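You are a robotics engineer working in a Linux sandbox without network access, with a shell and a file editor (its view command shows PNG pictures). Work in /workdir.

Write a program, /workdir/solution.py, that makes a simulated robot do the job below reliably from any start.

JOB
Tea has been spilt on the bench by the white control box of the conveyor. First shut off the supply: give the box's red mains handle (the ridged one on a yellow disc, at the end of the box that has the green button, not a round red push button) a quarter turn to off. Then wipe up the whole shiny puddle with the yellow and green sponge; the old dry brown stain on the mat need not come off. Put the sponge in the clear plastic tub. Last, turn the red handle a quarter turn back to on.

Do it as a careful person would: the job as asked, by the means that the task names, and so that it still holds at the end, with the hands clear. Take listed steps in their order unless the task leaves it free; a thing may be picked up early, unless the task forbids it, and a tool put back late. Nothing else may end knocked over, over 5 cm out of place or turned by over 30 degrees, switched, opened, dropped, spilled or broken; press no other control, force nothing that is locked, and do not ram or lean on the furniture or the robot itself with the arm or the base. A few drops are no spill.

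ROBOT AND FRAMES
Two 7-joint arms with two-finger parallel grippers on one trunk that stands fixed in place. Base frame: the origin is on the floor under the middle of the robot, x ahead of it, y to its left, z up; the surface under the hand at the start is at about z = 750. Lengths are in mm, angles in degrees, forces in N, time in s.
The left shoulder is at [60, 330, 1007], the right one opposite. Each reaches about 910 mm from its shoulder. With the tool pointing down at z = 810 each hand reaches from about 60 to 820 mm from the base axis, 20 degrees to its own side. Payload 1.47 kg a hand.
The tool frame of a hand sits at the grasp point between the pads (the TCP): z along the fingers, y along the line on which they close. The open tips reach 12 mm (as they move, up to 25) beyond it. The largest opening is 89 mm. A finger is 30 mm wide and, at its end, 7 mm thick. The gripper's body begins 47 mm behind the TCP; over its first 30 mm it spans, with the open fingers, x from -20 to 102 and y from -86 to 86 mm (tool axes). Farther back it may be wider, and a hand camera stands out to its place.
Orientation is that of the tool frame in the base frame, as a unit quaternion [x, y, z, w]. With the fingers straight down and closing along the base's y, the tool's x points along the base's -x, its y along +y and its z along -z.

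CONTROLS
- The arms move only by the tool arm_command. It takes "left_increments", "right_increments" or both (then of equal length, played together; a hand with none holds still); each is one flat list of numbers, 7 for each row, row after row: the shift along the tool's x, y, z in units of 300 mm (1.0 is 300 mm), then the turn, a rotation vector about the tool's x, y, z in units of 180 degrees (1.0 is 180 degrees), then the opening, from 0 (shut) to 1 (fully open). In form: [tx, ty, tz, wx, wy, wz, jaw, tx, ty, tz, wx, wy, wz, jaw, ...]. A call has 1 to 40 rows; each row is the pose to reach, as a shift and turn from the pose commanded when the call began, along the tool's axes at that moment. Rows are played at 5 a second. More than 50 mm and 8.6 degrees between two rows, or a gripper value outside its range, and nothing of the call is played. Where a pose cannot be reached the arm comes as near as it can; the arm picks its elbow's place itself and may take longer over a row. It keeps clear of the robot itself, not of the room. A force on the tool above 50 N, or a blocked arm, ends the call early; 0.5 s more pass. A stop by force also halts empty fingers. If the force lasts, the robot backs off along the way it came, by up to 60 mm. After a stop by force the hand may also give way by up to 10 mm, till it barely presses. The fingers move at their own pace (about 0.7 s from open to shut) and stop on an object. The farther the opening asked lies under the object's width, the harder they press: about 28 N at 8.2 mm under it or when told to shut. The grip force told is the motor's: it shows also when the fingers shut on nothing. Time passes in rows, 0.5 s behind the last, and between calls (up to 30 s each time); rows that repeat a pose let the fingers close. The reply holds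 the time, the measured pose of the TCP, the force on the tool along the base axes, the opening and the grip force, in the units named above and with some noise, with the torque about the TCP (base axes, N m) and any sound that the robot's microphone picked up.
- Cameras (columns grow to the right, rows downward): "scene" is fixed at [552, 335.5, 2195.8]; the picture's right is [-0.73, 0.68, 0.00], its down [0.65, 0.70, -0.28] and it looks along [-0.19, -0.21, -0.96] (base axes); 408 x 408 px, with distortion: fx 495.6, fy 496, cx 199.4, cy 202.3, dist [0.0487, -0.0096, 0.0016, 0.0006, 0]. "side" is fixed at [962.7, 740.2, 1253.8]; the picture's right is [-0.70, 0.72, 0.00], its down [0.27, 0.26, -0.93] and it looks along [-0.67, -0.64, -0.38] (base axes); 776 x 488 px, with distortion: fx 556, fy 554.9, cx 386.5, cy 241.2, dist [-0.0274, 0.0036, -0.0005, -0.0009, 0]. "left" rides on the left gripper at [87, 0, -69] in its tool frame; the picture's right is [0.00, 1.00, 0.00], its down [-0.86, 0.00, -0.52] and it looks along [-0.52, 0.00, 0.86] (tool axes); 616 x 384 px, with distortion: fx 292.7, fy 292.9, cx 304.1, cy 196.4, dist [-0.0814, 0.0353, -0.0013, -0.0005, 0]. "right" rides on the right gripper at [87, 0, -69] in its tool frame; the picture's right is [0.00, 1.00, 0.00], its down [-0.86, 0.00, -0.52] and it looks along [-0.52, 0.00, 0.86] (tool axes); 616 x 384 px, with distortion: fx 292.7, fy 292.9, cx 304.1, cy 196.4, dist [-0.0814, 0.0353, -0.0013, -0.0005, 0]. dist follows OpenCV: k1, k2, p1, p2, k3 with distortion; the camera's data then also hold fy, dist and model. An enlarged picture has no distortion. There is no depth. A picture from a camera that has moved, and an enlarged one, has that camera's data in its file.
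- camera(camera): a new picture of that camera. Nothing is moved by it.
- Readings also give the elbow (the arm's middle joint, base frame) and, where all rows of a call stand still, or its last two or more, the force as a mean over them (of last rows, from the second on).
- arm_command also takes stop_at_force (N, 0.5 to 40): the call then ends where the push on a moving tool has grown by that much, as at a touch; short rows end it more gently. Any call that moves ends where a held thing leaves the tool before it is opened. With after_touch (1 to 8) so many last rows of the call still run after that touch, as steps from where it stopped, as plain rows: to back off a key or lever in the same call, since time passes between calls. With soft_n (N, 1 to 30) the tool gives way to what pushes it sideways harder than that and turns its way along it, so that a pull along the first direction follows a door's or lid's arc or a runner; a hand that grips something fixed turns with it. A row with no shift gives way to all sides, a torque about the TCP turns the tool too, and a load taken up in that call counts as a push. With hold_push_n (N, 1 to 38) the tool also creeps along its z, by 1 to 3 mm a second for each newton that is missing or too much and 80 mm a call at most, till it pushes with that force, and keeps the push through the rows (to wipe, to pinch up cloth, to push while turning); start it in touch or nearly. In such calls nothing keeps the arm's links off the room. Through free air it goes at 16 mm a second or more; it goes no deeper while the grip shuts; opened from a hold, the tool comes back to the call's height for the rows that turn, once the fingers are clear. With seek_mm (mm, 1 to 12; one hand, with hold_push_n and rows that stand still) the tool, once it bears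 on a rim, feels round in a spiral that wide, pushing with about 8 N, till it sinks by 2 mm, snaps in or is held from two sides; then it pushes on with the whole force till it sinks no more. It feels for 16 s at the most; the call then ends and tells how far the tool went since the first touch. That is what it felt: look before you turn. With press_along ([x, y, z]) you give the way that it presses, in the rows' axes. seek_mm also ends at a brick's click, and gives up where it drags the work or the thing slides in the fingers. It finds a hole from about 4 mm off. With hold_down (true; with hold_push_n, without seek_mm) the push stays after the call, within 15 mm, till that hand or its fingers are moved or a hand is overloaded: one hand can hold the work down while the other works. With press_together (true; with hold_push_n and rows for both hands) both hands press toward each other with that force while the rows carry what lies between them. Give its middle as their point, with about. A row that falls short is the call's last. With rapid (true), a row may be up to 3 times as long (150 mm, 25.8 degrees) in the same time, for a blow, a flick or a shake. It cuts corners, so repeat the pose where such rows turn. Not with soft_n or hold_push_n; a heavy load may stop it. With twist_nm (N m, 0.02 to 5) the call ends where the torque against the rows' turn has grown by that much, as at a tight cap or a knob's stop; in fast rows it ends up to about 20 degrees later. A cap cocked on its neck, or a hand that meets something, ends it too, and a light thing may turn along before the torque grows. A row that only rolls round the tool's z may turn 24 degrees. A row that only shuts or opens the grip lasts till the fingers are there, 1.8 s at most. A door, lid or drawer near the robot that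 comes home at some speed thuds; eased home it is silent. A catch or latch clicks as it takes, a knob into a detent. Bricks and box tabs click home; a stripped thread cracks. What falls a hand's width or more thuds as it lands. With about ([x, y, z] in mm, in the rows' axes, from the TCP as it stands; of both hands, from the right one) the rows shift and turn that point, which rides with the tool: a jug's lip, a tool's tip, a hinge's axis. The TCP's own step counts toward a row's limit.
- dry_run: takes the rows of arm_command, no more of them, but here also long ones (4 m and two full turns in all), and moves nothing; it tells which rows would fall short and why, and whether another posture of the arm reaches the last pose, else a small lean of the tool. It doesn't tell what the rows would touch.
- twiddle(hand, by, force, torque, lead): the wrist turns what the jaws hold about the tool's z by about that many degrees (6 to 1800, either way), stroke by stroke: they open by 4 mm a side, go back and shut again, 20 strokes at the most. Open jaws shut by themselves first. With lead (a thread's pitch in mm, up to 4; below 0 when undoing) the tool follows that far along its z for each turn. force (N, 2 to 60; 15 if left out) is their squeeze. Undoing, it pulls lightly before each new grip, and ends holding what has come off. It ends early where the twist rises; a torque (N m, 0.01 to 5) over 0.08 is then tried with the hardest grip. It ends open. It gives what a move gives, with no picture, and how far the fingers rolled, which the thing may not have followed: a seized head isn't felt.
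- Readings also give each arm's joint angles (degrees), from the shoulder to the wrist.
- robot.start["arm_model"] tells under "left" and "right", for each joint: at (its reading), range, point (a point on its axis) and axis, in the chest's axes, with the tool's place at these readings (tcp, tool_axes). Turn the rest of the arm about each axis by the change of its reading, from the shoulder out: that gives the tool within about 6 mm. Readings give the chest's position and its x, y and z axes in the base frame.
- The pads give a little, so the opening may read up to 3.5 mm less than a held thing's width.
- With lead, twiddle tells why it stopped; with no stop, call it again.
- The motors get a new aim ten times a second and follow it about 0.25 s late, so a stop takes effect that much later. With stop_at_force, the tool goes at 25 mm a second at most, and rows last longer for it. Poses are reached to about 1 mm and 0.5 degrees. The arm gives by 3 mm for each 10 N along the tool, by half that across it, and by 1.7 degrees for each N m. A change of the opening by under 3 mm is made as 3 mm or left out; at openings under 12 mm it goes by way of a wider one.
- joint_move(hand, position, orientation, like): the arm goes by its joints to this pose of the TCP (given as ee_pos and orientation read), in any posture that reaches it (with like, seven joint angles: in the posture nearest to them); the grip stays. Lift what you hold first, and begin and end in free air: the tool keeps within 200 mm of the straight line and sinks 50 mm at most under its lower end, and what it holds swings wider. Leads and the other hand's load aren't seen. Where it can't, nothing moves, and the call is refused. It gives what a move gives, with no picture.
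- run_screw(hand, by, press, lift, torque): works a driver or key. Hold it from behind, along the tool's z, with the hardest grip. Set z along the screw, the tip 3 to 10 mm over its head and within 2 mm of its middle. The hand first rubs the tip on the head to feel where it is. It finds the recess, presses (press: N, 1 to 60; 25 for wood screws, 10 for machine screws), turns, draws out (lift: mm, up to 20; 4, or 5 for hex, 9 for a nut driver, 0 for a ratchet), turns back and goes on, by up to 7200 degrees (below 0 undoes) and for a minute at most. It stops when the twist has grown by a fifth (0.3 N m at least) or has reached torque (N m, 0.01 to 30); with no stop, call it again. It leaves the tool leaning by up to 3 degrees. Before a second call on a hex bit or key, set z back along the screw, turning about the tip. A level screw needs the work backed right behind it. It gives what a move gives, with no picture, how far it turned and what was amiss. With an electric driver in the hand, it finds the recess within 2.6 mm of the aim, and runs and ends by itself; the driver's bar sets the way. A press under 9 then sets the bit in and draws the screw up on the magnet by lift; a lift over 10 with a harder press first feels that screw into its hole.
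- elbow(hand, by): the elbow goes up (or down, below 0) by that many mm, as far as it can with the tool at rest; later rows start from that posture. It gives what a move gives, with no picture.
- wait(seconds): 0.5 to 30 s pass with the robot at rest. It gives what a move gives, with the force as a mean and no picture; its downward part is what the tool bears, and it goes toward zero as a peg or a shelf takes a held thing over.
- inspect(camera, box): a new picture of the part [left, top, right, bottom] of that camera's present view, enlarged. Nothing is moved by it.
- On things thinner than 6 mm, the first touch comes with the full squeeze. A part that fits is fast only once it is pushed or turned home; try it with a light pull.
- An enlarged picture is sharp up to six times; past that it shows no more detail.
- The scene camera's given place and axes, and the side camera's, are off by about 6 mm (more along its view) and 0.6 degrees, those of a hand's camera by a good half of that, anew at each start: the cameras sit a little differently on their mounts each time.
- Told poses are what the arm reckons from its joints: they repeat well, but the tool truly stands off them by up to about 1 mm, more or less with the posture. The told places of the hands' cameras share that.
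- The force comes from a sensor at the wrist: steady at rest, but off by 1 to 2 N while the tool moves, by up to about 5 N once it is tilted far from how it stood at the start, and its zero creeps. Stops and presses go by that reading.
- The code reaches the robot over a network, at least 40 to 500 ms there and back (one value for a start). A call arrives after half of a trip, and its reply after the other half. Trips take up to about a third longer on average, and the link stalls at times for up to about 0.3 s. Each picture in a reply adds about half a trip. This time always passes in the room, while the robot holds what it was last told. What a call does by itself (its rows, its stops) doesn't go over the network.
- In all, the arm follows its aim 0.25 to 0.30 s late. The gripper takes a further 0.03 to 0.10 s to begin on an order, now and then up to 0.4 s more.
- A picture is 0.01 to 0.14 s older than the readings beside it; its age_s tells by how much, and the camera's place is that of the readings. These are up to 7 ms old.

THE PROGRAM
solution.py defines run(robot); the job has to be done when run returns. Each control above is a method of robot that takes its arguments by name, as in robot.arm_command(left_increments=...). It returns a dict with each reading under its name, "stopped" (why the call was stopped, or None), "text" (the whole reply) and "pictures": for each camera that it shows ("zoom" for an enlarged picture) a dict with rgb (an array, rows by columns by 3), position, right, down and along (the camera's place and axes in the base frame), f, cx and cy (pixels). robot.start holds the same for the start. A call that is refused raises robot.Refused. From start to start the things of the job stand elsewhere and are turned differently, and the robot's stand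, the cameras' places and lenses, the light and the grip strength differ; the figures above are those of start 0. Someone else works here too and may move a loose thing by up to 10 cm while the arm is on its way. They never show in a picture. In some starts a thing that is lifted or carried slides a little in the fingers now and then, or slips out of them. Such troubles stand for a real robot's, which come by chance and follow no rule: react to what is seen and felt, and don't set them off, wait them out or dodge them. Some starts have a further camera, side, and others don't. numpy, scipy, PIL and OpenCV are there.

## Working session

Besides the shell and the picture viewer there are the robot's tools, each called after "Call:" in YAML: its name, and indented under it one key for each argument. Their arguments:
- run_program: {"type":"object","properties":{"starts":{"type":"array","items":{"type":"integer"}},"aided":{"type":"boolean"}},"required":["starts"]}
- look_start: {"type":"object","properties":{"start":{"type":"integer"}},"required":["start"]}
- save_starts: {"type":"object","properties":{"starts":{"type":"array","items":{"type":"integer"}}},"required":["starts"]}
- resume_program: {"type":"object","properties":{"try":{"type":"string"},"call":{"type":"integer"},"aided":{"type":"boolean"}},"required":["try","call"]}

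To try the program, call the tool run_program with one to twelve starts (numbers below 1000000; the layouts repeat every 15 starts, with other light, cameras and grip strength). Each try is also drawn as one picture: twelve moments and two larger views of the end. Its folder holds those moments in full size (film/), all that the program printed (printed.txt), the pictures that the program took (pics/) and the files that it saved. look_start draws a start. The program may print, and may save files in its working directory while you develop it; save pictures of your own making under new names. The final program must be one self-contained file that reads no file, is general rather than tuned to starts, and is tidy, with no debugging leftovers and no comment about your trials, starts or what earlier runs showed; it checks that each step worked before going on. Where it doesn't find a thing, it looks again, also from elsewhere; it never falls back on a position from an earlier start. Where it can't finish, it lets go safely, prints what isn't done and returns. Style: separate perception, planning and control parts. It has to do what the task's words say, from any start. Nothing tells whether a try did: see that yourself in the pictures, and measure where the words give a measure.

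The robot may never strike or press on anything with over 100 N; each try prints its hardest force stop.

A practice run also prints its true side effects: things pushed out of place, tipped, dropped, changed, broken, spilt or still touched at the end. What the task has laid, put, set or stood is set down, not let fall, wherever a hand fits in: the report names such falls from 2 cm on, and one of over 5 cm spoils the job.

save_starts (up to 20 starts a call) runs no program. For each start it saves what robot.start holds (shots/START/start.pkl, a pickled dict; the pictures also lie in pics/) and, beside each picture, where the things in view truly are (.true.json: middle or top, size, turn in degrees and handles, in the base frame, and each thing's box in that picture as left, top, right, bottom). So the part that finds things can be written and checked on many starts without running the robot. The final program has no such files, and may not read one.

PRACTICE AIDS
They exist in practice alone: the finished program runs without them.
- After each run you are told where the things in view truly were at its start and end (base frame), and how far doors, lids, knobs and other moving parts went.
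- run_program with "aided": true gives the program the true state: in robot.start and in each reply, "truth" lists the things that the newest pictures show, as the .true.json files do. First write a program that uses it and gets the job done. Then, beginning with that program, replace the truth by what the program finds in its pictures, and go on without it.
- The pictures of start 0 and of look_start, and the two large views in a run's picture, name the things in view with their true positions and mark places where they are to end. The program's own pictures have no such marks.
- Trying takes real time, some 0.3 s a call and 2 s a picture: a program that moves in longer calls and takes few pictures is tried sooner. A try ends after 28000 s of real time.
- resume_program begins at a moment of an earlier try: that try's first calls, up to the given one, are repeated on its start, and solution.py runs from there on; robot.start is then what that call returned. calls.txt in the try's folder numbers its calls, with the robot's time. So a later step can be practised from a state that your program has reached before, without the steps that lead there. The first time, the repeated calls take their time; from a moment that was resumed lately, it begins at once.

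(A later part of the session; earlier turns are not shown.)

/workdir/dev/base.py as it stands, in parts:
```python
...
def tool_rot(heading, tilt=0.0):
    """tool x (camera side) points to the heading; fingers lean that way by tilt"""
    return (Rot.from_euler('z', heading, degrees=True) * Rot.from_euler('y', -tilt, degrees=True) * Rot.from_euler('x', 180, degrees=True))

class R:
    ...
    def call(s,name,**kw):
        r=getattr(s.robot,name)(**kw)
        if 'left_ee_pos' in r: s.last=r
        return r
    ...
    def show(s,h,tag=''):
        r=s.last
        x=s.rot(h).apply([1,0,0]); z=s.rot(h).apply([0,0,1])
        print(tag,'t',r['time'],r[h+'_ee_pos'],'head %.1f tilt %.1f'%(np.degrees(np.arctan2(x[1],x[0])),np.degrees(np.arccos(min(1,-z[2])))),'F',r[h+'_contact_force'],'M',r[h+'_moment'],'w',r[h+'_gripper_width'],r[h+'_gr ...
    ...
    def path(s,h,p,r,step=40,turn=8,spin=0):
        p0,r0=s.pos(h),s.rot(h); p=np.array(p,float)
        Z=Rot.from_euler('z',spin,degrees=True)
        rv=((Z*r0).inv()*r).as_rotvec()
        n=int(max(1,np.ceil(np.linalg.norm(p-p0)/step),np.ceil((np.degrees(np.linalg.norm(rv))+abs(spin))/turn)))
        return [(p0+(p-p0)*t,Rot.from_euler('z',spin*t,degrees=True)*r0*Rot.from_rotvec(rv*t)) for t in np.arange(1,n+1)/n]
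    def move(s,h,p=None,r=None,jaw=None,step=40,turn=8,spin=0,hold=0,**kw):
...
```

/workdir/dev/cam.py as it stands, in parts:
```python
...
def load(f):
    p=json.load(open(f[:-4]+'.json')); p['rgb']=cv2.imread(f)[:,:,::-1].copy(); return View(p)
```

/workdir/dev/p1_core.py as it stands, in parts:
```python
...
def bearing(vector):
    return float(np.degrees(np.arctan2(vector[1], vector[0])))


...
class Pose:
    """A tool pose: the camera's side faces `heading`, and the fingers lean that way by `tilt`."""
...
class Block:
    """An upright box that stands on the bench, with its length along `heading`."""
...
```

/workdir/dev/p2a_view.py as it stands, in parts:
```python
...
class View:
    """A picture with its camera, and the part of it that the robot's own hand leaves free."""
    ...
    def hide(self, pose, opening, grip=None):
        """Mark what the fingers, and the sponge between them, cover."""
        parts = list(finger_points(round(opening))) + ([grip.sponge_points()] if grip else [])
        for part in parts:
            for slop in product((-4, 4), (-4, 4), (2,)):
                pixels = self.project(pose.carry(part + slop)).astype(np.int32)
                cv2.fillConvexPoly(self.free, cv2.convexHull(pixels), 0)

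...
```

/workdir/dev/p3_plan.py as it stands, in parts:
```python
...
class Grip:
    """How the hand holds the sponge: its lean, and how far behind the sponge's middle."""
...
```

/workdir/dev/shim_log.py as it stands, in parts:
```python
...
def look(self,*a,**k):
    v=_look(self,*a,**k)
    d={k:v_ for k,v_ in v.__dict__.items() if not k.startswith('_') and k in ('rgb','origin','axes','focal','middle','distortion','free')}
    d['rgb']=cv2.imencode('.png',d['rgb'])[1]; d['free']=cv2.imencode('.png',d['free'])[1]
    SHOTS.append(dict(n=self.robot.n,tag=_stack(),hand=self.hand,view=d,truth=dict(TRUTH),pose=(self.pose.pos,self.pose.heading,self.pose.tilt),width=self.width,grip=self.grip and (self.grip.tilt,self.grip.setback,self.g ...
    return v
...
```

Call:
run_program:
  starts: [0,4,6,7,10,12,13,14]
  aided: true

```text
start 0: the program ran to its end; ended at 190 s after 100 calls; force stops 0; side effects: none; picture: runs/008_start0/film.png
truly, at the start (base frame, mm): belt mains switch middle [420.0, -255.0, 815.0], turned to 90.0 degrees (shut 0.0, open 90.0); sponge middle [649.0, 288.0, 766.0]; clear plastic tub top [357.0, 357.0, 754.0], turned -93.0 degrees; green start button middle [420.0, -320.0, 814.0], slid to -0.0 (shut 0.0, open 4.0); clear plastic tub middle [357.0, 357.0, 778.0], turned -93.0 degrees; red stop button middle [420.0, -375.0, 814.0], slid to -0.0 (shut 0.0, open 4.0); belt speed dial middle [420.0, -435.0, 815.0], turned to 60.0 degrees (shut 0.0, open 120.0); counter reset button middle [492.0, -442.0, 814.0], slid to -0.0 (shut 0.0, open 4.0); black watch shell middle [633.0, -238.0, 759.0], turned -88.0 degrees; emergency stop middle [422.0, -505.0, 830.0], slid to 0.0 (shut 0.0, open 8.0)
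truly, at the end (base frame, mm): belt mains switch middle [420.0, -255.0, 815.0], turned to 90.0 degrees (shut 0.0, open 90.0); sponge middle [357.0, 355.0, 770.0]; clear plastic tub top [357.0, 357.0, 754.0], turned -93.0 degrees; red stop button middle [420.0, -375.0, 814.0], slid to -0.0 (shut 0.0, open 4.0); belt speed dial middle [420.0, -435.0, 815.0], turned to 60.0 degrees (shut 0.0, open 120.0); emergency stop middle [422.0, -505.0, 830.0], slid to 0.0 (shut 0.0, open 8.0); green start button middle [420.0, -320.0, 814.0], slid to -0.0 (shut 0.0, open 4.0); counter reset button middle [492.0, -442.0, 814.0], slid to -0.0 (shut 0.0, open 4.0); clear plastic tub middle [357.0, 357.0, 778.0], turned -93.0 degrees; line lamp switch middle [488.0, -505.0, 815.0], turned to 90.0 degrees (shut 0.0, open 90.0); dusting brush middle [610.0, 490.0, 758.0], turned -20.0 degrees; black watch shell middle [637.0, -348.0, 759.0], turned -96.0 degrees; black watch shell middle [635.0, -295.0, 759.0], turned -95.0 degrees; black watch shell middle [633.0, -238.0, 759.0], turned -88.0 degrees
truly, parts that move: belt mains switch turns from 0 (shut) to 90 (open) degrees: 90 at the start, 0 to 90 on the way, 90 at the end; green start button slides from 0 (shut) to 4 (open) mm: -0 at the start, -0 to -0 on the way, -0 at the end; red stop button slides from 0 (shut) to 4 (open) mm: -0 at the start, -0 to -0 on the way, -0 at the end; belt speed dial turns from 0 (shut) to 120 (open) degrees: 60 at the start, 60 to 60 on the way, 60 at the end; counter reset button slides from 0 (shut) to 4 (open) mm: -0 at the start, -0 to -0 on the way, -0 at the end; emergency stop slides from 0 (shut) to 8 (open) mm: 0 at the start, 0 to 0 on the way, 0 at the end; digital scale tare button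 slides from 0 (shut) to 2 (open) mm: -0 at the start, -0 to -0 on the way, -0 at the end; line lamp switch turns from 0 (shut) to 90 (open) degrees: 90 at the start, 90 to 90 on the way, 90 at the end
done: turn the mains off
done: wipe up the puddle
done: put the sponge in the tub
done: turn the mains back on

start 4: the program ran to its end; ended at 152 s after 103 calls; force stops 0; side effects: none; picture: runs/008_start4/film.png
truly, at the start (base frame, mm): belt mains switch middle [670.0, -155.0, 815.0], turned to 90.0 degrees (shut 0.0, open 90.0); sponge middle [796.0, 7.0, 766.0]; clear plastic tub top [658.0, 210.0, 754.0], turned -24.0 degrees
truly, at the end (base frame, mm): belt mains switch middle [670.0, -155.0, 815.0], turned to 90.0 degrees (shut 0.0, open 90.0); sponge middle [656.0, 209.0, 770.0]; clear plastic tub top [658.0, 210.0, 754.0], turned -24.0 degrees; emergency stop middle [672.0, -405.0, 830.0], slid to 0.0 (shut 0.0, open 8.0); belt speed dial middle [670.0, -335.0, 815.0], turned to 60.0 degrees (shut 0.0, open 120.0); red stop button middle [670.0, -275.0, 814.0], slid to -0.0 (shut 0.0, open 4.0); green start button middle [670.0, -220.0, 814.0], slid to -0.0 (shut 0.0, open 4.0)
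truly, parts that move: belt mains switch turns from 0 (shut) to 90 (open) degrees: 90 at the start, 0.3 to 90 on the way, 90 at the end; green start button slides from 0 (shut) to 4 (open) mm: -0 at the start, -0 to -0 on the way, -0 at the end; red stop button slides from 0 (shut) to 4 (open) mm: -0 at the start, -0 to -0 on the way, -0 at the end; belt speed dial turns from 0 (shut) to 120 (open) degrees: 60 at the start, 60 to 60 on the way, 60 at the end; emergency stop slides from 0 (shut) to 8 (open) mm: 0 at the start, 0 to 0 on the way, 0 at the end; counter reset button slides from 0 (shut) to 4 (open) mm: -0 at the start, -0 to -0 on the way, -0 at the end; line lamp switch turns from 0 (shut) to 90 (open) degrees: 90 at the start, 90 to 90 on the way, 90 at the end; digital scale tare button slides from 0 (shut) to 2 (open) mm: -0 at the start, -0 to -0 on the way, -0 at the end
done: turn the mains off
done: wipe up the puddle
done: put the sponge in the tub
done: turn the mains back on

start 6: the program ran to its end; ended at 190 s after 121 calls; force stops 0; side effects: none; picture: runs/008_start6/film.png
truly, at the start (base frame, mm): belt mains switch middle [670.0, -255.0, 815.0], turned to 90.0 degrees (shut 0.0, open 90.0); sponge middle [813.0, 64.0, 766.0]; clear plastic tub top [622.0, 243.0, 754.0], turned 159.0 degrees; green start button middle [670.0, -320.0, 814.0], slid to -0.0 (shut 0.0, open 4.0); red stop button middle [670.0, -375.0, 814.0], slid to -0.0 (shut 0.0, open 4.0)
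truly, at the end (base frame, mm): belt mains switch middle [670.0, -255.0, 815.0], turned to 90.0 degrees (shut 0.0, open 90.0); sponge middle [623.0, 239.0, 770.0]; clear plastic tub top [622.0, 243.0, 754.0], turned 159.0 degrees; belt speed dial middle [670.0, -435.0, 815.0], turned to 60.0 degrees (shut 0.0, open 120.0); red stop button middle [670.0, -375.0, 814.0], slid to -0.0 (shut 0.0, open 4.0); emergency stop middle [672.0, -505.0, 830.0], slid to 0.0 (shut 0.0, open 8.0); green start button middle [670.0, -320.0, 814.0], slid to -0.0 (shut 0.0, open 4.0); clear plastic tub middle [622.0, 243.0, 778.0], turned 159.0 degrees
truly, parts that move: belt mains switch turns from 0 (shut) to 90 (open) degrees: 90 at the start, 0.1 to 90 on the way, 90 at the end; green start button slides from 0 (shut) to 4 (open) mm: -0 at the start, -0 to -0 on the way, -0 at the end; red stop button slides from 0 (shut) to 4 (open) mm: -0 at the start, -0 to -0 on the way, -0 at the end; belt speed dial turns from 0 (shut) to 120 (open) degrees: 60 at the start, 60 to 60 on the way, 60 at the end; emergency stop slides from 0 (shut) to 8 (open) mm: 0 at the start, 0 to 0 on the way, 0 at the end; counter reset button slides from 0 (shut) to 4 (open) mm: -0 at the start, -0 to -0 on the way, -0 at the end; line lamp switch turns from 0 (shut) to 90 (open) degrees: 90 at the start, 90 to 90 on the way, 90 at the end; digital scale tare button slides from 0 (shut) to 2 (open) mm: -0 at the start, -0 to -0 on the way, -0 at the end
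done: turn the mains off
done: wipe up the puddle
done: put the sponge in the tub
done: turn the mains back on

start 7: the program ran to its end; ended at 192 s after 118 calls; force stops 0; side effects: none; picture: runs/008_start7/film.png
truly, at the start (base frame, mm): belt mains switch middle [720.0, -205.0, 815.0], turned to 90.0 degrees (shut 0.0, open 90.0); sponge middle [821.0, -29.0, 766.0]; clear plastic tub top [645.0, 207.0, 754.0], turned 131.0 degrees; clear plastic tub middle [645.0, 207.0, 778.0], turned 131.0 degrees
truly, at the end (base frame, mm): belt mains switch middle [720.0, -205.0, 815.0], turned to 90.0 degrees (shut 0.0, open 90.0); sponge middle [645.0, 209.0, 770.0]; clear plastic tub top [645.0, 207.0, 754.0], turned 131.0 degrees; emergency stop middle [722.0, -455.0, 830.0], slid to 0.0 (shut 0.0, open 8.0); belt speed dial middle [720.0, -385.0, 815.0], turned to 60.0 degrees (shut 0.0, open 120.0); red stop button middle [720.0, -325.0, 814.0], slid to -0.0 (shut 0.0, open 4.0)
truly, parts that move: belt mains switch turns from 0 (shut) to 90 (open) degrees: 90 at the start, 0 to 90 on the way, 90 at the end; red stop button slides from 0 (shut) to 4 (open) mm: -0 at the start, -0 to -0 on the way, -0 at the end; green start button slides from 0 (shut) to 4 (open) mm: -0 at the start, -0 to -0 on the way, -0 at the end; belt speed dial turns from 0 (shut) to 120 (open) degrees: 60 at the start, 60 to 60 on the way, 60 at the end; emergency stop slides from 0 (shut) to 8 (open) mm: 0 at the start, 0 to 0 on the way, 0 at the end; counter reset button slides from 0 (shut) to 4 (open) mm: -0 at the start, -0 to -0 on the way, -0 at the end; line lamp switch turns from 0 (shut) to 90 (open) degrees: 90 at the start, 90 to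 90 on the way, 90 at the end; digital scale tare button slides from 0 (shut) to 2 (open) mm: -0 at the start, -0 to -0 on the way, -0 at the end
done: turn the mains off
done: wipe up the puddle
done: put the sponge in the tub
done: turn the mains back on

start 10: the program ran to its end; ended at 185 s after 120 calls; force stops 0; side effects: none; picture: runs/008_start10/film.png
truly, at the start (base frame, mm): belt mains switch middle [670.0, -255.0, 815.0], turned to 90.0 degrees (shut 0.0, open 90.0); sponge middle [817.0, -66.0, 766.0]; clear plastic tub top [615.0, 213.0, 754.0], turned -44.0 degrees; clear plastic tub middle [615.0, 213.0, 778.0], turned -44.0 degrees
truly, at the end (base frame, mm): belt mains switch middle [670.0, -255.0, 815.0], turned to 89.7 degrees (shut 0.0, open 90.0); sponge middle [615.0, 215.0, 770.0]; clear plastic tub top [615.0, 213.0, 754.0], turned -44.0 degrees; red stop button middle [670.0, -375.0, 814.0], slid to -0.0 (shut 0.0, open 4.0); belt speed dial middle [670.0, -435.0, 815.0], turned to 60.0 degrees (shut 0.0, open 120.0); emergency stop middle [672.0, -505.0, 830.0], slid to 0.0 (shut 0.0, open 8.0); green start button middle [670.0, -320.0, 814.0], slid to -0.0 (shut 0.0, open 4.0); clear plastic tub middle [615.0, 213.0, 778.0], turned -44.0 degrees
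truly, parts that move: belt mains switch turns from 0 (shut) to 90 (open) degrees: 90 at the start, -0 to 90 on the way, 89.7 at the end; green start button slides from 0 (shut) to 4 (open) mm: -0 at the start, -0 to -0 on the way, -0 at the end; red stop button slides from 0 (shut) to 4 (open) mm: -0 at the start, -0 to -0 on the way, -0 at the end; belt speed dial turns from 0 (shut) to 120 (open) degrees: 60 at the start, 60 to 60 on the way, 60 at the end; emergency stop slides from 0 (shut) to 8 (open) mm: 0 at the start, 0 to 0 on the way, 0 at the end; counter reset button slides from 0 (shut) to 4 (open) mm: -0 at the start, -0 to -0 on the way, -0 at the end; line lamp switch turns from 0 (shut) to 90 (open) degrees: 90 at the start, 90 to 90 on the way, 90 at the end; digital scale tare button slides from 0 (shut) to 2 (open) mm: -0 at the start, -0 to -0 on the way, -0 at the end
done: turn the mains off
done: wipe up the puddle
done: put the sponge in the tub
done: turn the mains back on

start 12: the program ran to its end; ended at 88 s after 57 calls; force stops 0; side effects: sponge was laid on the spill, not wiped over it; picture: runs/008_start12/film.png
truly, at the start (base frame, mm): belt mains switch middle [670.0, -205.0, 815.0], turned to 90.0 degrees (shut 0.0, open 90.0); sponge middle [927.0, 257.0, 766.0]; clear plastic tub top [606.0, 219.0, 754.0], turned -96.0 degrees; green start button middle [670.0, -270.0, 814.0], slid to -0.0 (shut 0.0, open 4.0); red stop button middle [670.0, -325.0, 814.0], slid to -0.0 (shut 0.0, open 4.0); belt speed dial middle [670.0, -385.0, 815.0], turned to 60.0 degrees (shut 0.0, open 120.0); emergency stop middle [672.0, -455.0, 830.0], slid to 0.0 (shut 0.0, open 8.0); clear plastic tub middle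 [606.0, 219.0, 778.0], turned -96.0 degrees; counter reset button middle [742.0, -392.0, 814.0], slid to -0.0 (shut 0.0, open 4.0)
truly, at the end (base frame, mm): belt mains switch middle [670.0, -205.0, 815.0], turned to 0.1 degrees (shut 0.0, open 90.0); sponge middle [794.0, 363.0, 766.0]; clear plastic tub top [606.0, 219.0, 754.0], turned -96.0 degrees; emergency stop middle [672.0, -455.0, 830.0], slid to 0.0 (shut 0.0, open 8.0); belt speed dial middle [670.0, -385.0, 815.0], turned to 60.0 degrees (shut 0.0, open 120.0); red stop button middle [670.0, -325.0, 814.0], slid to -0.0 (shut 0.0, open 4.0); green start button middle [670.0, -270.0, 814.0], slid to -0.0 (shut 0.0, open 4.0); clear plastic tub middle [606.0, 219.0, 778.0], turned -96.0 degrees
truly, parts that move: belt mains switch turns from 0 (shut) to 90 (open) degrees: 90 at the start, 0.1 to 90 on the way, 0.1 at the end; green start button slides from 0 (shut) to 4 (open) mm: -0 at the start, -0 to -0 on the way, -0 at the end; red stop button slides from 0 (shut) to 4 (open) mm: -0 at the start, -0 to -0 on the way, -0 at the end; belt speed dial turns from 0 (shut) to 120 (open) degrees: 60 at the start, 60 to 60 on the way, 60 at the end; emergency stop slides from 0 (shut) to 8 (open) mm: 0 at the start, 0 to 0 on the way, 0 at the end; counter reset button slides from 0 (shut) to 4 (open) mm: -0 at the start, -0 to -0 on the way, -0 at the end; line lamp switch turns from 0 (shut) to 90 (open) degrees: 90 at the start, 90 to 90 on the way, 90 at the end; digital scale tare button slides from 0 (shut) to 2 (open) mm: -0 at the start, -0 to -0 on the way, -0 at the end
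done: turn the mains off
the left hand does not reach its goal; not done: wipe up the puddle, put the sponge in the tub, turn the mains back on

start 13: the program ran to its end; ended at 200 s after 119 calls; force stops 0; side effects: none; picture: runs/008_start13/film.png
truly, at the start (base frame, mm): belt mains switch middle [670.0, -155.0, 815.0], turned to 90.0 degrees (shut 0.0, open 90.0); sponge middle [763.0, 9.0, 766.0]; clear plastic tub top [645.0, 199.0, 754.0], turned 110.0 degrees
truly, at the end (base frame, mm): belt mains switch middle [670.0, -155.0, 815.0], turned to 89.9 degrees (shut 0.0, open 90.0); sponge middle [644.0, 199.0, 770.0]; clear plastic tub top [645.0, 199.0, 754.0], turned 110.0 degrees; emergency stop middle [672.0, -405.0, 830.0], slid to 0.0 (shut 0.0, open 8.0); belt speed dial middle [670.0, -335.0, 815.0], turned to 60.0 degrees (shut 0.0, open 120.0); red stop button middle [670.0, -275.0, 814.0], slid to -0.0 (shut 0.0, open 4.0); green start button middle [670.0, -220.0, 814.0], slid to -0.0 (shut 0.0, open 4.0)
truly, parts that move: belt mains switch turns from 0 (shut) to 90 (open) degrees: 90 at the start, -0 to 90 on the way, 89.9 at the end; green start button slides from 0 (shut) to 4 (open) mm: -0 at the start, -0 to -0 on the way, -0 at the end; red stop button slides from 0 (shut) to 4 (open) mm: -0 at the start, -0 to -0 on the way, -0 at the end; belt speed dial turns from 0 (shut) to 120 (open) degrees: 60 at the start, 60 to 60 on the way, 60 at the end; emergency stop slides from 0 (shut) to 8 (open) mm: 0 at the start, 0 to 0 on the way, 0 at the end; counter reset button slides from 0 (shut) to 4 (open) mm: -0 at the start, -0 to -0 on the way, -0 at the end; line lamp switch turns from 0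 (shut) to 90 (open) degrees: 90 at the start, 90 to 90 on the way, 90 at the end; digital scale tare button slides from 0 (shut) to 2 (open) mm: -0 at the start, -0 to -0 on the way, -0 at the end
done: turn the mains off
done: wipe up the puddle
done: put the sponge in the tub
done: turn the mains back on

start 14: the program ran to its end; ended at 191 s after 112 calls; force stops 0; side effects: none; picture: runs/008_start14/film.png
truly, at the start (base frame, mm): belt mains switch middle [670.0, -255.0, 815.0], turned to 90.0 degrees (shut 0.0, open 90.0); sponge middle [795.0, 28.0, 766.0]; clear plastic tub top [625.0, 204.0, 754.0], turned -32.0 degrees; green start button middle [670.0, -320.0, 814.0], slid to -0.0 (shut 0.0, open 4.0); red stop button middle [670.0, -375.0, 814.0], slid to -0.0 (shut 0.0, open 4.0); belt speed dial middle [670.0, -435.0, 815.0], turned to 60.0 degrees (shut 0.0, open 120.0); clear plastic tub middle [625.0, 204.0, 778.0], turned -32.0 degrees
truly, at the end (base frame, mm): belt mains switch middle [670.0, -255.0, 815.0], turned to 90.0 degrees (shut 0.0, open 90.0); sponge middle [624.0, 204.0, 770.0]; clear plastic tub top [625.0, 204.0, 754.0], turned -32.0 degrees; red stop button middle [670.0, -375.0, 814.0], slid to -0.0 (shut 0.0, open 4.0); belt speed dial middle [670.0, -435.0, 815.0], turned to 60.0 degrees (shut 0.0, open 120.0); emergency stop middle [672.0, -505.0, 830.0], slid to 0.0 (shut 0.0, open 8.0); green start button middle [670.0, -320.0, 814.0], slid to -0.0 (shut 0.0, open 4.0); clear plastic tub middle [625.0, 204.0, 778.0], turned -32.0 degrees
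truly, parts that move: belt mains switch turns from 0 (shut) to 90 (open) degrees: 90 at the start, -0 to 90 on the way, 90 at the end; green start button slides from 0 (shut) to 4 (open) mm: -0 at the start, -0 to -0 on the way, -0 at the end; red stop button slides from 0 (shut) to 4 (open) mm: -0 at the start, -0 to -0 on the way, -0 at the end; belt speed dial turns from 0 (shut) to 120 (open) degrees: 60 at the start, 60 to 60 on the way, 60 at the end; counter reset button slides from 0 (shut) to 4 (open) mm: -0 at the start, -0 to -0 on the way, -0 at the end; emergency stop slides from 0 (shut) to 8 (open) mm: 0 at the start, 0 to 0 on the way, 0 at the end; line lamp switch turns from 0 (shut) to 90 (open) degrees: 90 at the start, 90 to 90 on the way, 90 at the end; digital scale tare button slides from 0 (shut) to 2 (open) mm: -0 at the start, -0 to -0 on the way, -0 at the end
done: turn the mains off
done: wipe up the puddle
done: put the sponge in the tub
done: turn the mains back on
```

```bash
cd /workdir; cat > dev/lg.sh <<'E'
#!/bin/bash
# lg.sh run from to
grep -v ' camera \| inspect ' runs/$1/log.txt | sed 's/>move//; s/set_mains>//; s/wipe_up>//; s/with_sponge>//; s/>send>travel/>trav/; s/stopped in row.*/STOP/; s/take_sponge>//; s/set_opening>rest/open/; s/ Mz [-0-9.]*//; s/array//; s/(90.0, 60.0, 32.0)//; s/(200.0, 122.0, 56.0)//' | cut -c1-140 | sed -n "${2:-1},${3:-1000}p"
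E
chmod +x dev/lg.sh; dev/lg.sh 008_start12 28 60; grep -h "truth clear" runs/008*/log.txt; for r in runs/008*; do echo $r $(grep -c fetch $r/log.txt) $(grep -c 'grasp>look' $r/log.txt); done
```

```text
32 t50 r [360.4, -400.2, 1067.5] h0 t0 F [0.0, 0.1, -0.3] w 89.0 0.1 el 1257 locate>view_of>send>park>travel  
33 t52 l [572.5, 211.0, 1110.5] h-13 t25 F [0.1, -0.3, -0.3] w 89.0 0.1 el 1304 locate_tub>locate>view_of>trav  
       find_tub -> (([606., 219.]), -96.0, )
35 t54 l [558.1, 229.5, 961.0] h-11 t25 F [-0.3, -0.1, -0.1] w 89.0 0.0 el 1304 locate_tub>locate>view_of>trav  
       find_tub -> (([606., 219.]), -96.0, )
       find_sponge -> (([927., 257.]), -131.4, )
       find_spill -> (([618., -27.]), 0, '')
37 t57 l [575.5, -1.0, 960.6] h-33 t25 F [0.3, -0.2, 0.2] w 89.0 0.1 el 1282 locate_spill>locate>view_of>trav  
       find_spill -> (([618., -27.]), 0, '')
39 t60 l [856.9, 264.1, 955.1] h-5 t29 F [-0.2, 0.1, 0.6] w 89.0 0.0 el 1146 locate_sponge>locate>view_of>trav  
       find_sponge -> (([927., 257.]), -131.4, )
41 t64 l [874.7, 218.1, 861.0] h29 t60 F [0.1, 0.2, -0.6] w 89.0 0.0 el 1056 fetch>grasp>trav  
       find_sponge -> (([927., 257.]), -131.4, )
43 t65 l [900.3, 234.2, 818.7] h28 t60 F [0.3, -0.3, 0.5] w 89.0 0.0 el 1011 fetch>grasp  
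44 t66 l [900.3, 234.2, 819.0] h28 t60 F [0.1, -0.4, 0.6] w 89.0 0.0 el 1011 fetch>grasp>feel>rest  
45 t68 l [900.9, 232.8, 782.5] h28 t60 F [0.0, -0.2, 0.5] w 89.0 0.0 el 984 fetch>grasp>feel  
47 t71 l [901.1, 232.2, 783.5] h29 t60 F [-1.9, -0.9, 2.7] w 45.4 5.2 el 984 fetch>grasp>open  
48 t74 l [758.7, 380.0, 802.0] h-38 t60 F [0.3, 0.1, 0.3] w 45.1 4.6 el 1043 fetch>carry  
      truth sponge [795.0, 362.0, 781.0] 
49 t75 l [758.9, 380.2, 802.6] h-38 t60 F [0.2, -0.3, 0.0] w 45.1 3.7 el 1044 fetch>set_down>feel>rest  
50 t77 l [759.1, 379.3, 785.6] h-38 t60 F [-0.2, 0.2, 1.8] w 45.1 4.7 el 1031 fetch>set_down>feel STOP
      truth sponge [796.0, 361.0, 767.0] 
51 t78 l [759.1, 379.3, 785.8] h-38 t60 F [0.1, 0.3, 1.9] w 45.1 4.5 el 1031 fetch>set_down>feel>rest  
52 t79 l [759.0, 379.3, 785.0] h-38 t60 F [0.0, -0.1, 0.3] w 88.3 0.0 el 1031 fetch>set_down>let_go>open  
53 t81 l [759.2, 379.0, 863.3] h-38 t60 F [0.0, 0.2, 0.3] w 88.3 0.0 el 1081 fetch>set_down  
54 t83 l [740.1, 360.1, 950.1] h-5 t31 F [0.2, 0.1, 0.7] w 88.3 0.1 el 1096 locate_sponge>locate>view_of>trav  
55 t84 l [739.7, 359.4, 949.6] h-4 t31 F [0.0, -0.1, 0.5] w 88.3 0.1 el 1099 locate_sponge>locate>view_of>trav  
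56 t85 l [737.8, 359.2, 949.5] h-4 t30 F [0.3, -0.4, 0.4] w 88.3 0.1 el 1101 locate_sponge>locate>view_of>trav  
57 t88 l [359.8, 400.1, 1067.7] h-0 t0 F [0.0, 0.0, 0.6] w 88.3 0.0 el 1284 stand_clear>park>travel  
runs/008_start0 0 2
runs/008_start10 13 4
runs/008_start12 13 2
runs/008_start13 14 4
runs/008_start14 0 4
runs/008_start4 0 2
runs/008_start6 15 4
runs/008_start7 15 4
```

```bash
cd /workdir; cat dev/base.py > solution.py; cat >> solution.py <<'E'
def run(robot):
    b=R(robot); h='left'; b.show(h)
    r=b.move(h,[746,360,960],tool_rot(3,25)); b.show(h); print([l for l in r['text'].split('\n') if not l.startswith(('left_','right_','chest','time'))])
    r=b.call('joint_move',hand=h,position=[746,360,960],orientation=[float(x) for x in tool_rot(3,25).as_quat()],like=[40,40,-40,80,20,40,0]); b.show(h); print([l for l in r['text'].split('\n') if not l.startswith(('left_','right_','chest','time'))])
E
```

```text
(no output)
```

Call:
resume_program:
  try: "008_start12"
  call: 53

```text
start 12: the program ran to its end; ended at 87 s after 2 calls; force stops 0; side effects: sponge was laid on the spill, not wiped over it; picture: runs/009_start12/film.png
truly, at the start (base frame, mm): belt mains switch middle [670.0, -205.0, 815.0], turned to 90.0 degrees (shut 0.0, open 90.0); sponge middle [927.0, 257.0, 766.0]; clear plastic tub top [606.0, 219.0, 754.0], turned -96.0 degrees; green start button middle [670.0, -270.0, 814.0], slid to -0.0 (shut 0.0, open 4.0); red stop button middle [670.0, -325.0, 814.0], slid to -0.0 (shut 0.0, open 4.0); belt speed dial middle [670.0, -385.0, 815.0], turned to 60.0 degrees (shut 0.0, open 120.0); emergency stop middle [672.0, -455.0, 830.0], slid to 0.0 (shut 0.0, open 8.0); clear plastic tub middle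 [606.0, 219.0, 778.0], turned -96.0 degrees; counter reset button middle [742.0, -392.0, 814.0], slid to -0.0 (shut 0.0, open 4.0)
truly, at the end (base frame, mm): belt mains switch middle [670.0, -205.0, 815.0], turned to 0.1 degrees (shut 0.0, open 90.0); sponge middle [794.0, 363.0, 766.0]; clear plastic tub top [606.0, 219.0, 754.0], turned -96.0 degrees; clear plastic tub middle [606.0, 219.0, 778.0], turned -96.0 degrees; dusting brush middle [860.0, 550.0, 758.0], turned -20.0 degrees; emergency stop middle [672.0, -455.0, 830.0], slid to 0.0 (shut 0.0, open 8.0); belt speed dial middle [670.0, -385.0, 815.0], turned to 60.0 degrees (shut 0.0, open 120.0); cleaner spray middle [1100.0, 520.0, 885.0], turned 110.0 degrees; red stop button middle [670.0, -325.0, 814.0], slid to -0.0 (shut 0.0, open 4.0); green start button middle [670.0, -270.0, 814.0], slid to -0.0 (shut 0.0, open 4.0); digital scale tare button middle [914.0, 5.0, 769.0], slid to -0.0 (shut 0.0, open 2.0); digital scale middle [1000.0, 60.0, 759.0], turned -90.0 degrees
truly, parts that move: belt mains switch turns from 0 (shut) to 90 (open) degrees: 90 at the start, 0.1 to 90 on the way, 0.1 at the end; green start button slides from 0 (shut) to 4 (open) mm: -0 at the start, -0 to -0 on the way, -0 at the end; red stop button slides from 0 (shut) to 4 (open) mm: -0 at the start, -0 to -0 on the way, -0 at the end; belt speed dial turns from 0 (shut) to 120 (open) degrees: 60 at the start, 60 to 60 on the way, 60 at the end; emergency stop slides from 0 (shut) to 8 (open) mm: 0 at the start, 0 to 0 on the way, 0 at the end; counter reset button slides from 0 (shut) to 4 (open) mm: -0 at the start, -0 to -0 on the way, -0 at the end; line lamp switch turns from 0 (shut) to 90 (open) degrees: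 90 at the start, 90 to 90 on the way, 90 at the end; digital scale tare button slides from 0 (shut) to 2 (open) mm: -0 at the start, -0 to -0 on the way, -0 at the end
 t 80.6 [759.1, 378.8, 863.3] head -38.1 tilt 60.0 F [0.0, 0.2, 0.3] M [0.0, 0.05, -0.04] w 88.3 0.1 q [-11, 66, -25, 60, -83, -63, 68] 
 t 82.6 [748.5, 365.1, 939.5] head -4.4 tilt 32.5 F [0.2, 0.0, 0.5] M [0.0, 0.07, -0.02] w 88.3 0.1 q [3, 67, -56, 28, -113, -68, 153] 
['left hand out of reach, approached as far as the arm can: row 6 (row 6: the arm is stretched; short by 7.0 mm and 4.0 degrees)', "left joints allow a turn about the tool's z of: [330.0, -20.0]"]
 t 86.7 [746.4, 360.0, 959.9] head 3.0 tilt 24.9 F [-0.3, -0.4, 0.5] M [0.06, -0.01, 0.01] w 88.3 0.1 q [26, 31, -35, 91, 26, 40, -15] 
[]
```

```bash
cd /workdir; cat > dev/shots.py <<'E'
import pickle,glob,cv2,numpy as np,sys,types
def lib():
    src=''.join(open(f'/workdir/dev/{n}.py').read() for n in ('p1_core','p2a_view','p2b_find','p3_plan') if glob.glob(f'/workdir/dev/{n}.py'))
    m=types.ModuleType('L'); sys.modules['L']=m; exec(compile(src,'lib','exec'),m.__dict__); return m
L=lib()
def shots(pat='*',tag=None):
    for f in sorted(glob.glob(f'/workdir/runs/{pat}/shots.pkl')):
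        for s in pickle.load(open(f,'rb')):
            if tag and not any(t in s['tag'] for t in ([tag] if isinstance(tag,str) else tag)): continue
            d=s['view']; v=L.View(dict(rgb=cv2.imdecode(d['rgb'],-1),position=d['origin'],right=d['axes'][0],down=d['axes'][1],along=d['axes'][2],f=d['focal'][0],fy=d['focal'][1],cx=d['middle'][0],cy=d['middle'][1],dist=d['distortion']))
            s['P']=L.Pose(*s['pose']); v.hide(s['P'],s['width'],L.Grip(*s['grip']) if s['grip'] else None)
            s['v']=v; s['run']=f.split('/')[-2]; s['id']=f"{s['run'][:3]}.{s['run'].split('start')[1]}#{s['n']}"; yield s
def sheet(ims,cols,W,name='/workdir/view/g.png'):
    out=[]
    for im,t in ims:
        if im.ndim==2: im=np.dstack([im]*3)
        im=np.ascontiguousarray(cv2.resize(im.astype(np.uint8),(W,int(im.shape[0]*W/im.shape[1])),interpolation=cv2.INTER_AREA)[:,:,::-1])
        cv2.putText(im,t,(3,12),0,0.4,(0,0,0),3);cv2.putText(im,t,(3,12),0,0.4,(0,255,255),1); out.append(im)
    rows=[]
    for i in range(0,len(out),cols):
        g=out[i:i+cols]; R=np.zeros((max(a.shape[0] for a in g),W*cols,3),np.uint8)
        for j,a in enumerate(g): R[:a.shape[0],j*W:(j+1)*W]=a
        rows.append(R)
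    cv2.imwrite(name,np.vstack(rows))
def outlined(v):
    im=v.rgb.copy(); cs,_=cv2.findContours(1-v.free,cv2.RETR_LIST,cv2.CHAIN_APPROX_NONE); cv2.drawContours(im,cs,-1,(255,0,255),1); return im
def truth_block(s,name):
    t=s['truth'].get(name)
    if not t: return None
    if name=='sponge':
        C=np.array(t['corners'])[:,:2]; return L.Block(np.array(t['centre'][:2]),L.bearing(max([C[1]-C[0],C[2]-C[1]],key=np.linalg.norm)),L.SPONGE_SIZE)
    return L.Block(np.array(t['centre'][:2]),t['yaw'],L.TUB_SIZE)
E
python3 - <<'E'
import sys; sys.path.insert(0,'/workdir/dev')
from shots import *
ims=[]
for r in ('008_start0','008_start4','008_start6','008_start10','008_start13','008_start14'):
    S=list(shots(r))
    a=[s for s in S if 'locate_tub' in s['tag']]
    for s in (a[0],a[1],[s for s in S if 'hover_over' in s['tag']][0],a[-1]): ims.append((outlined(s['v']),s['id']))
sheet(ims,4,440)
E
```

```text
(no output)
```

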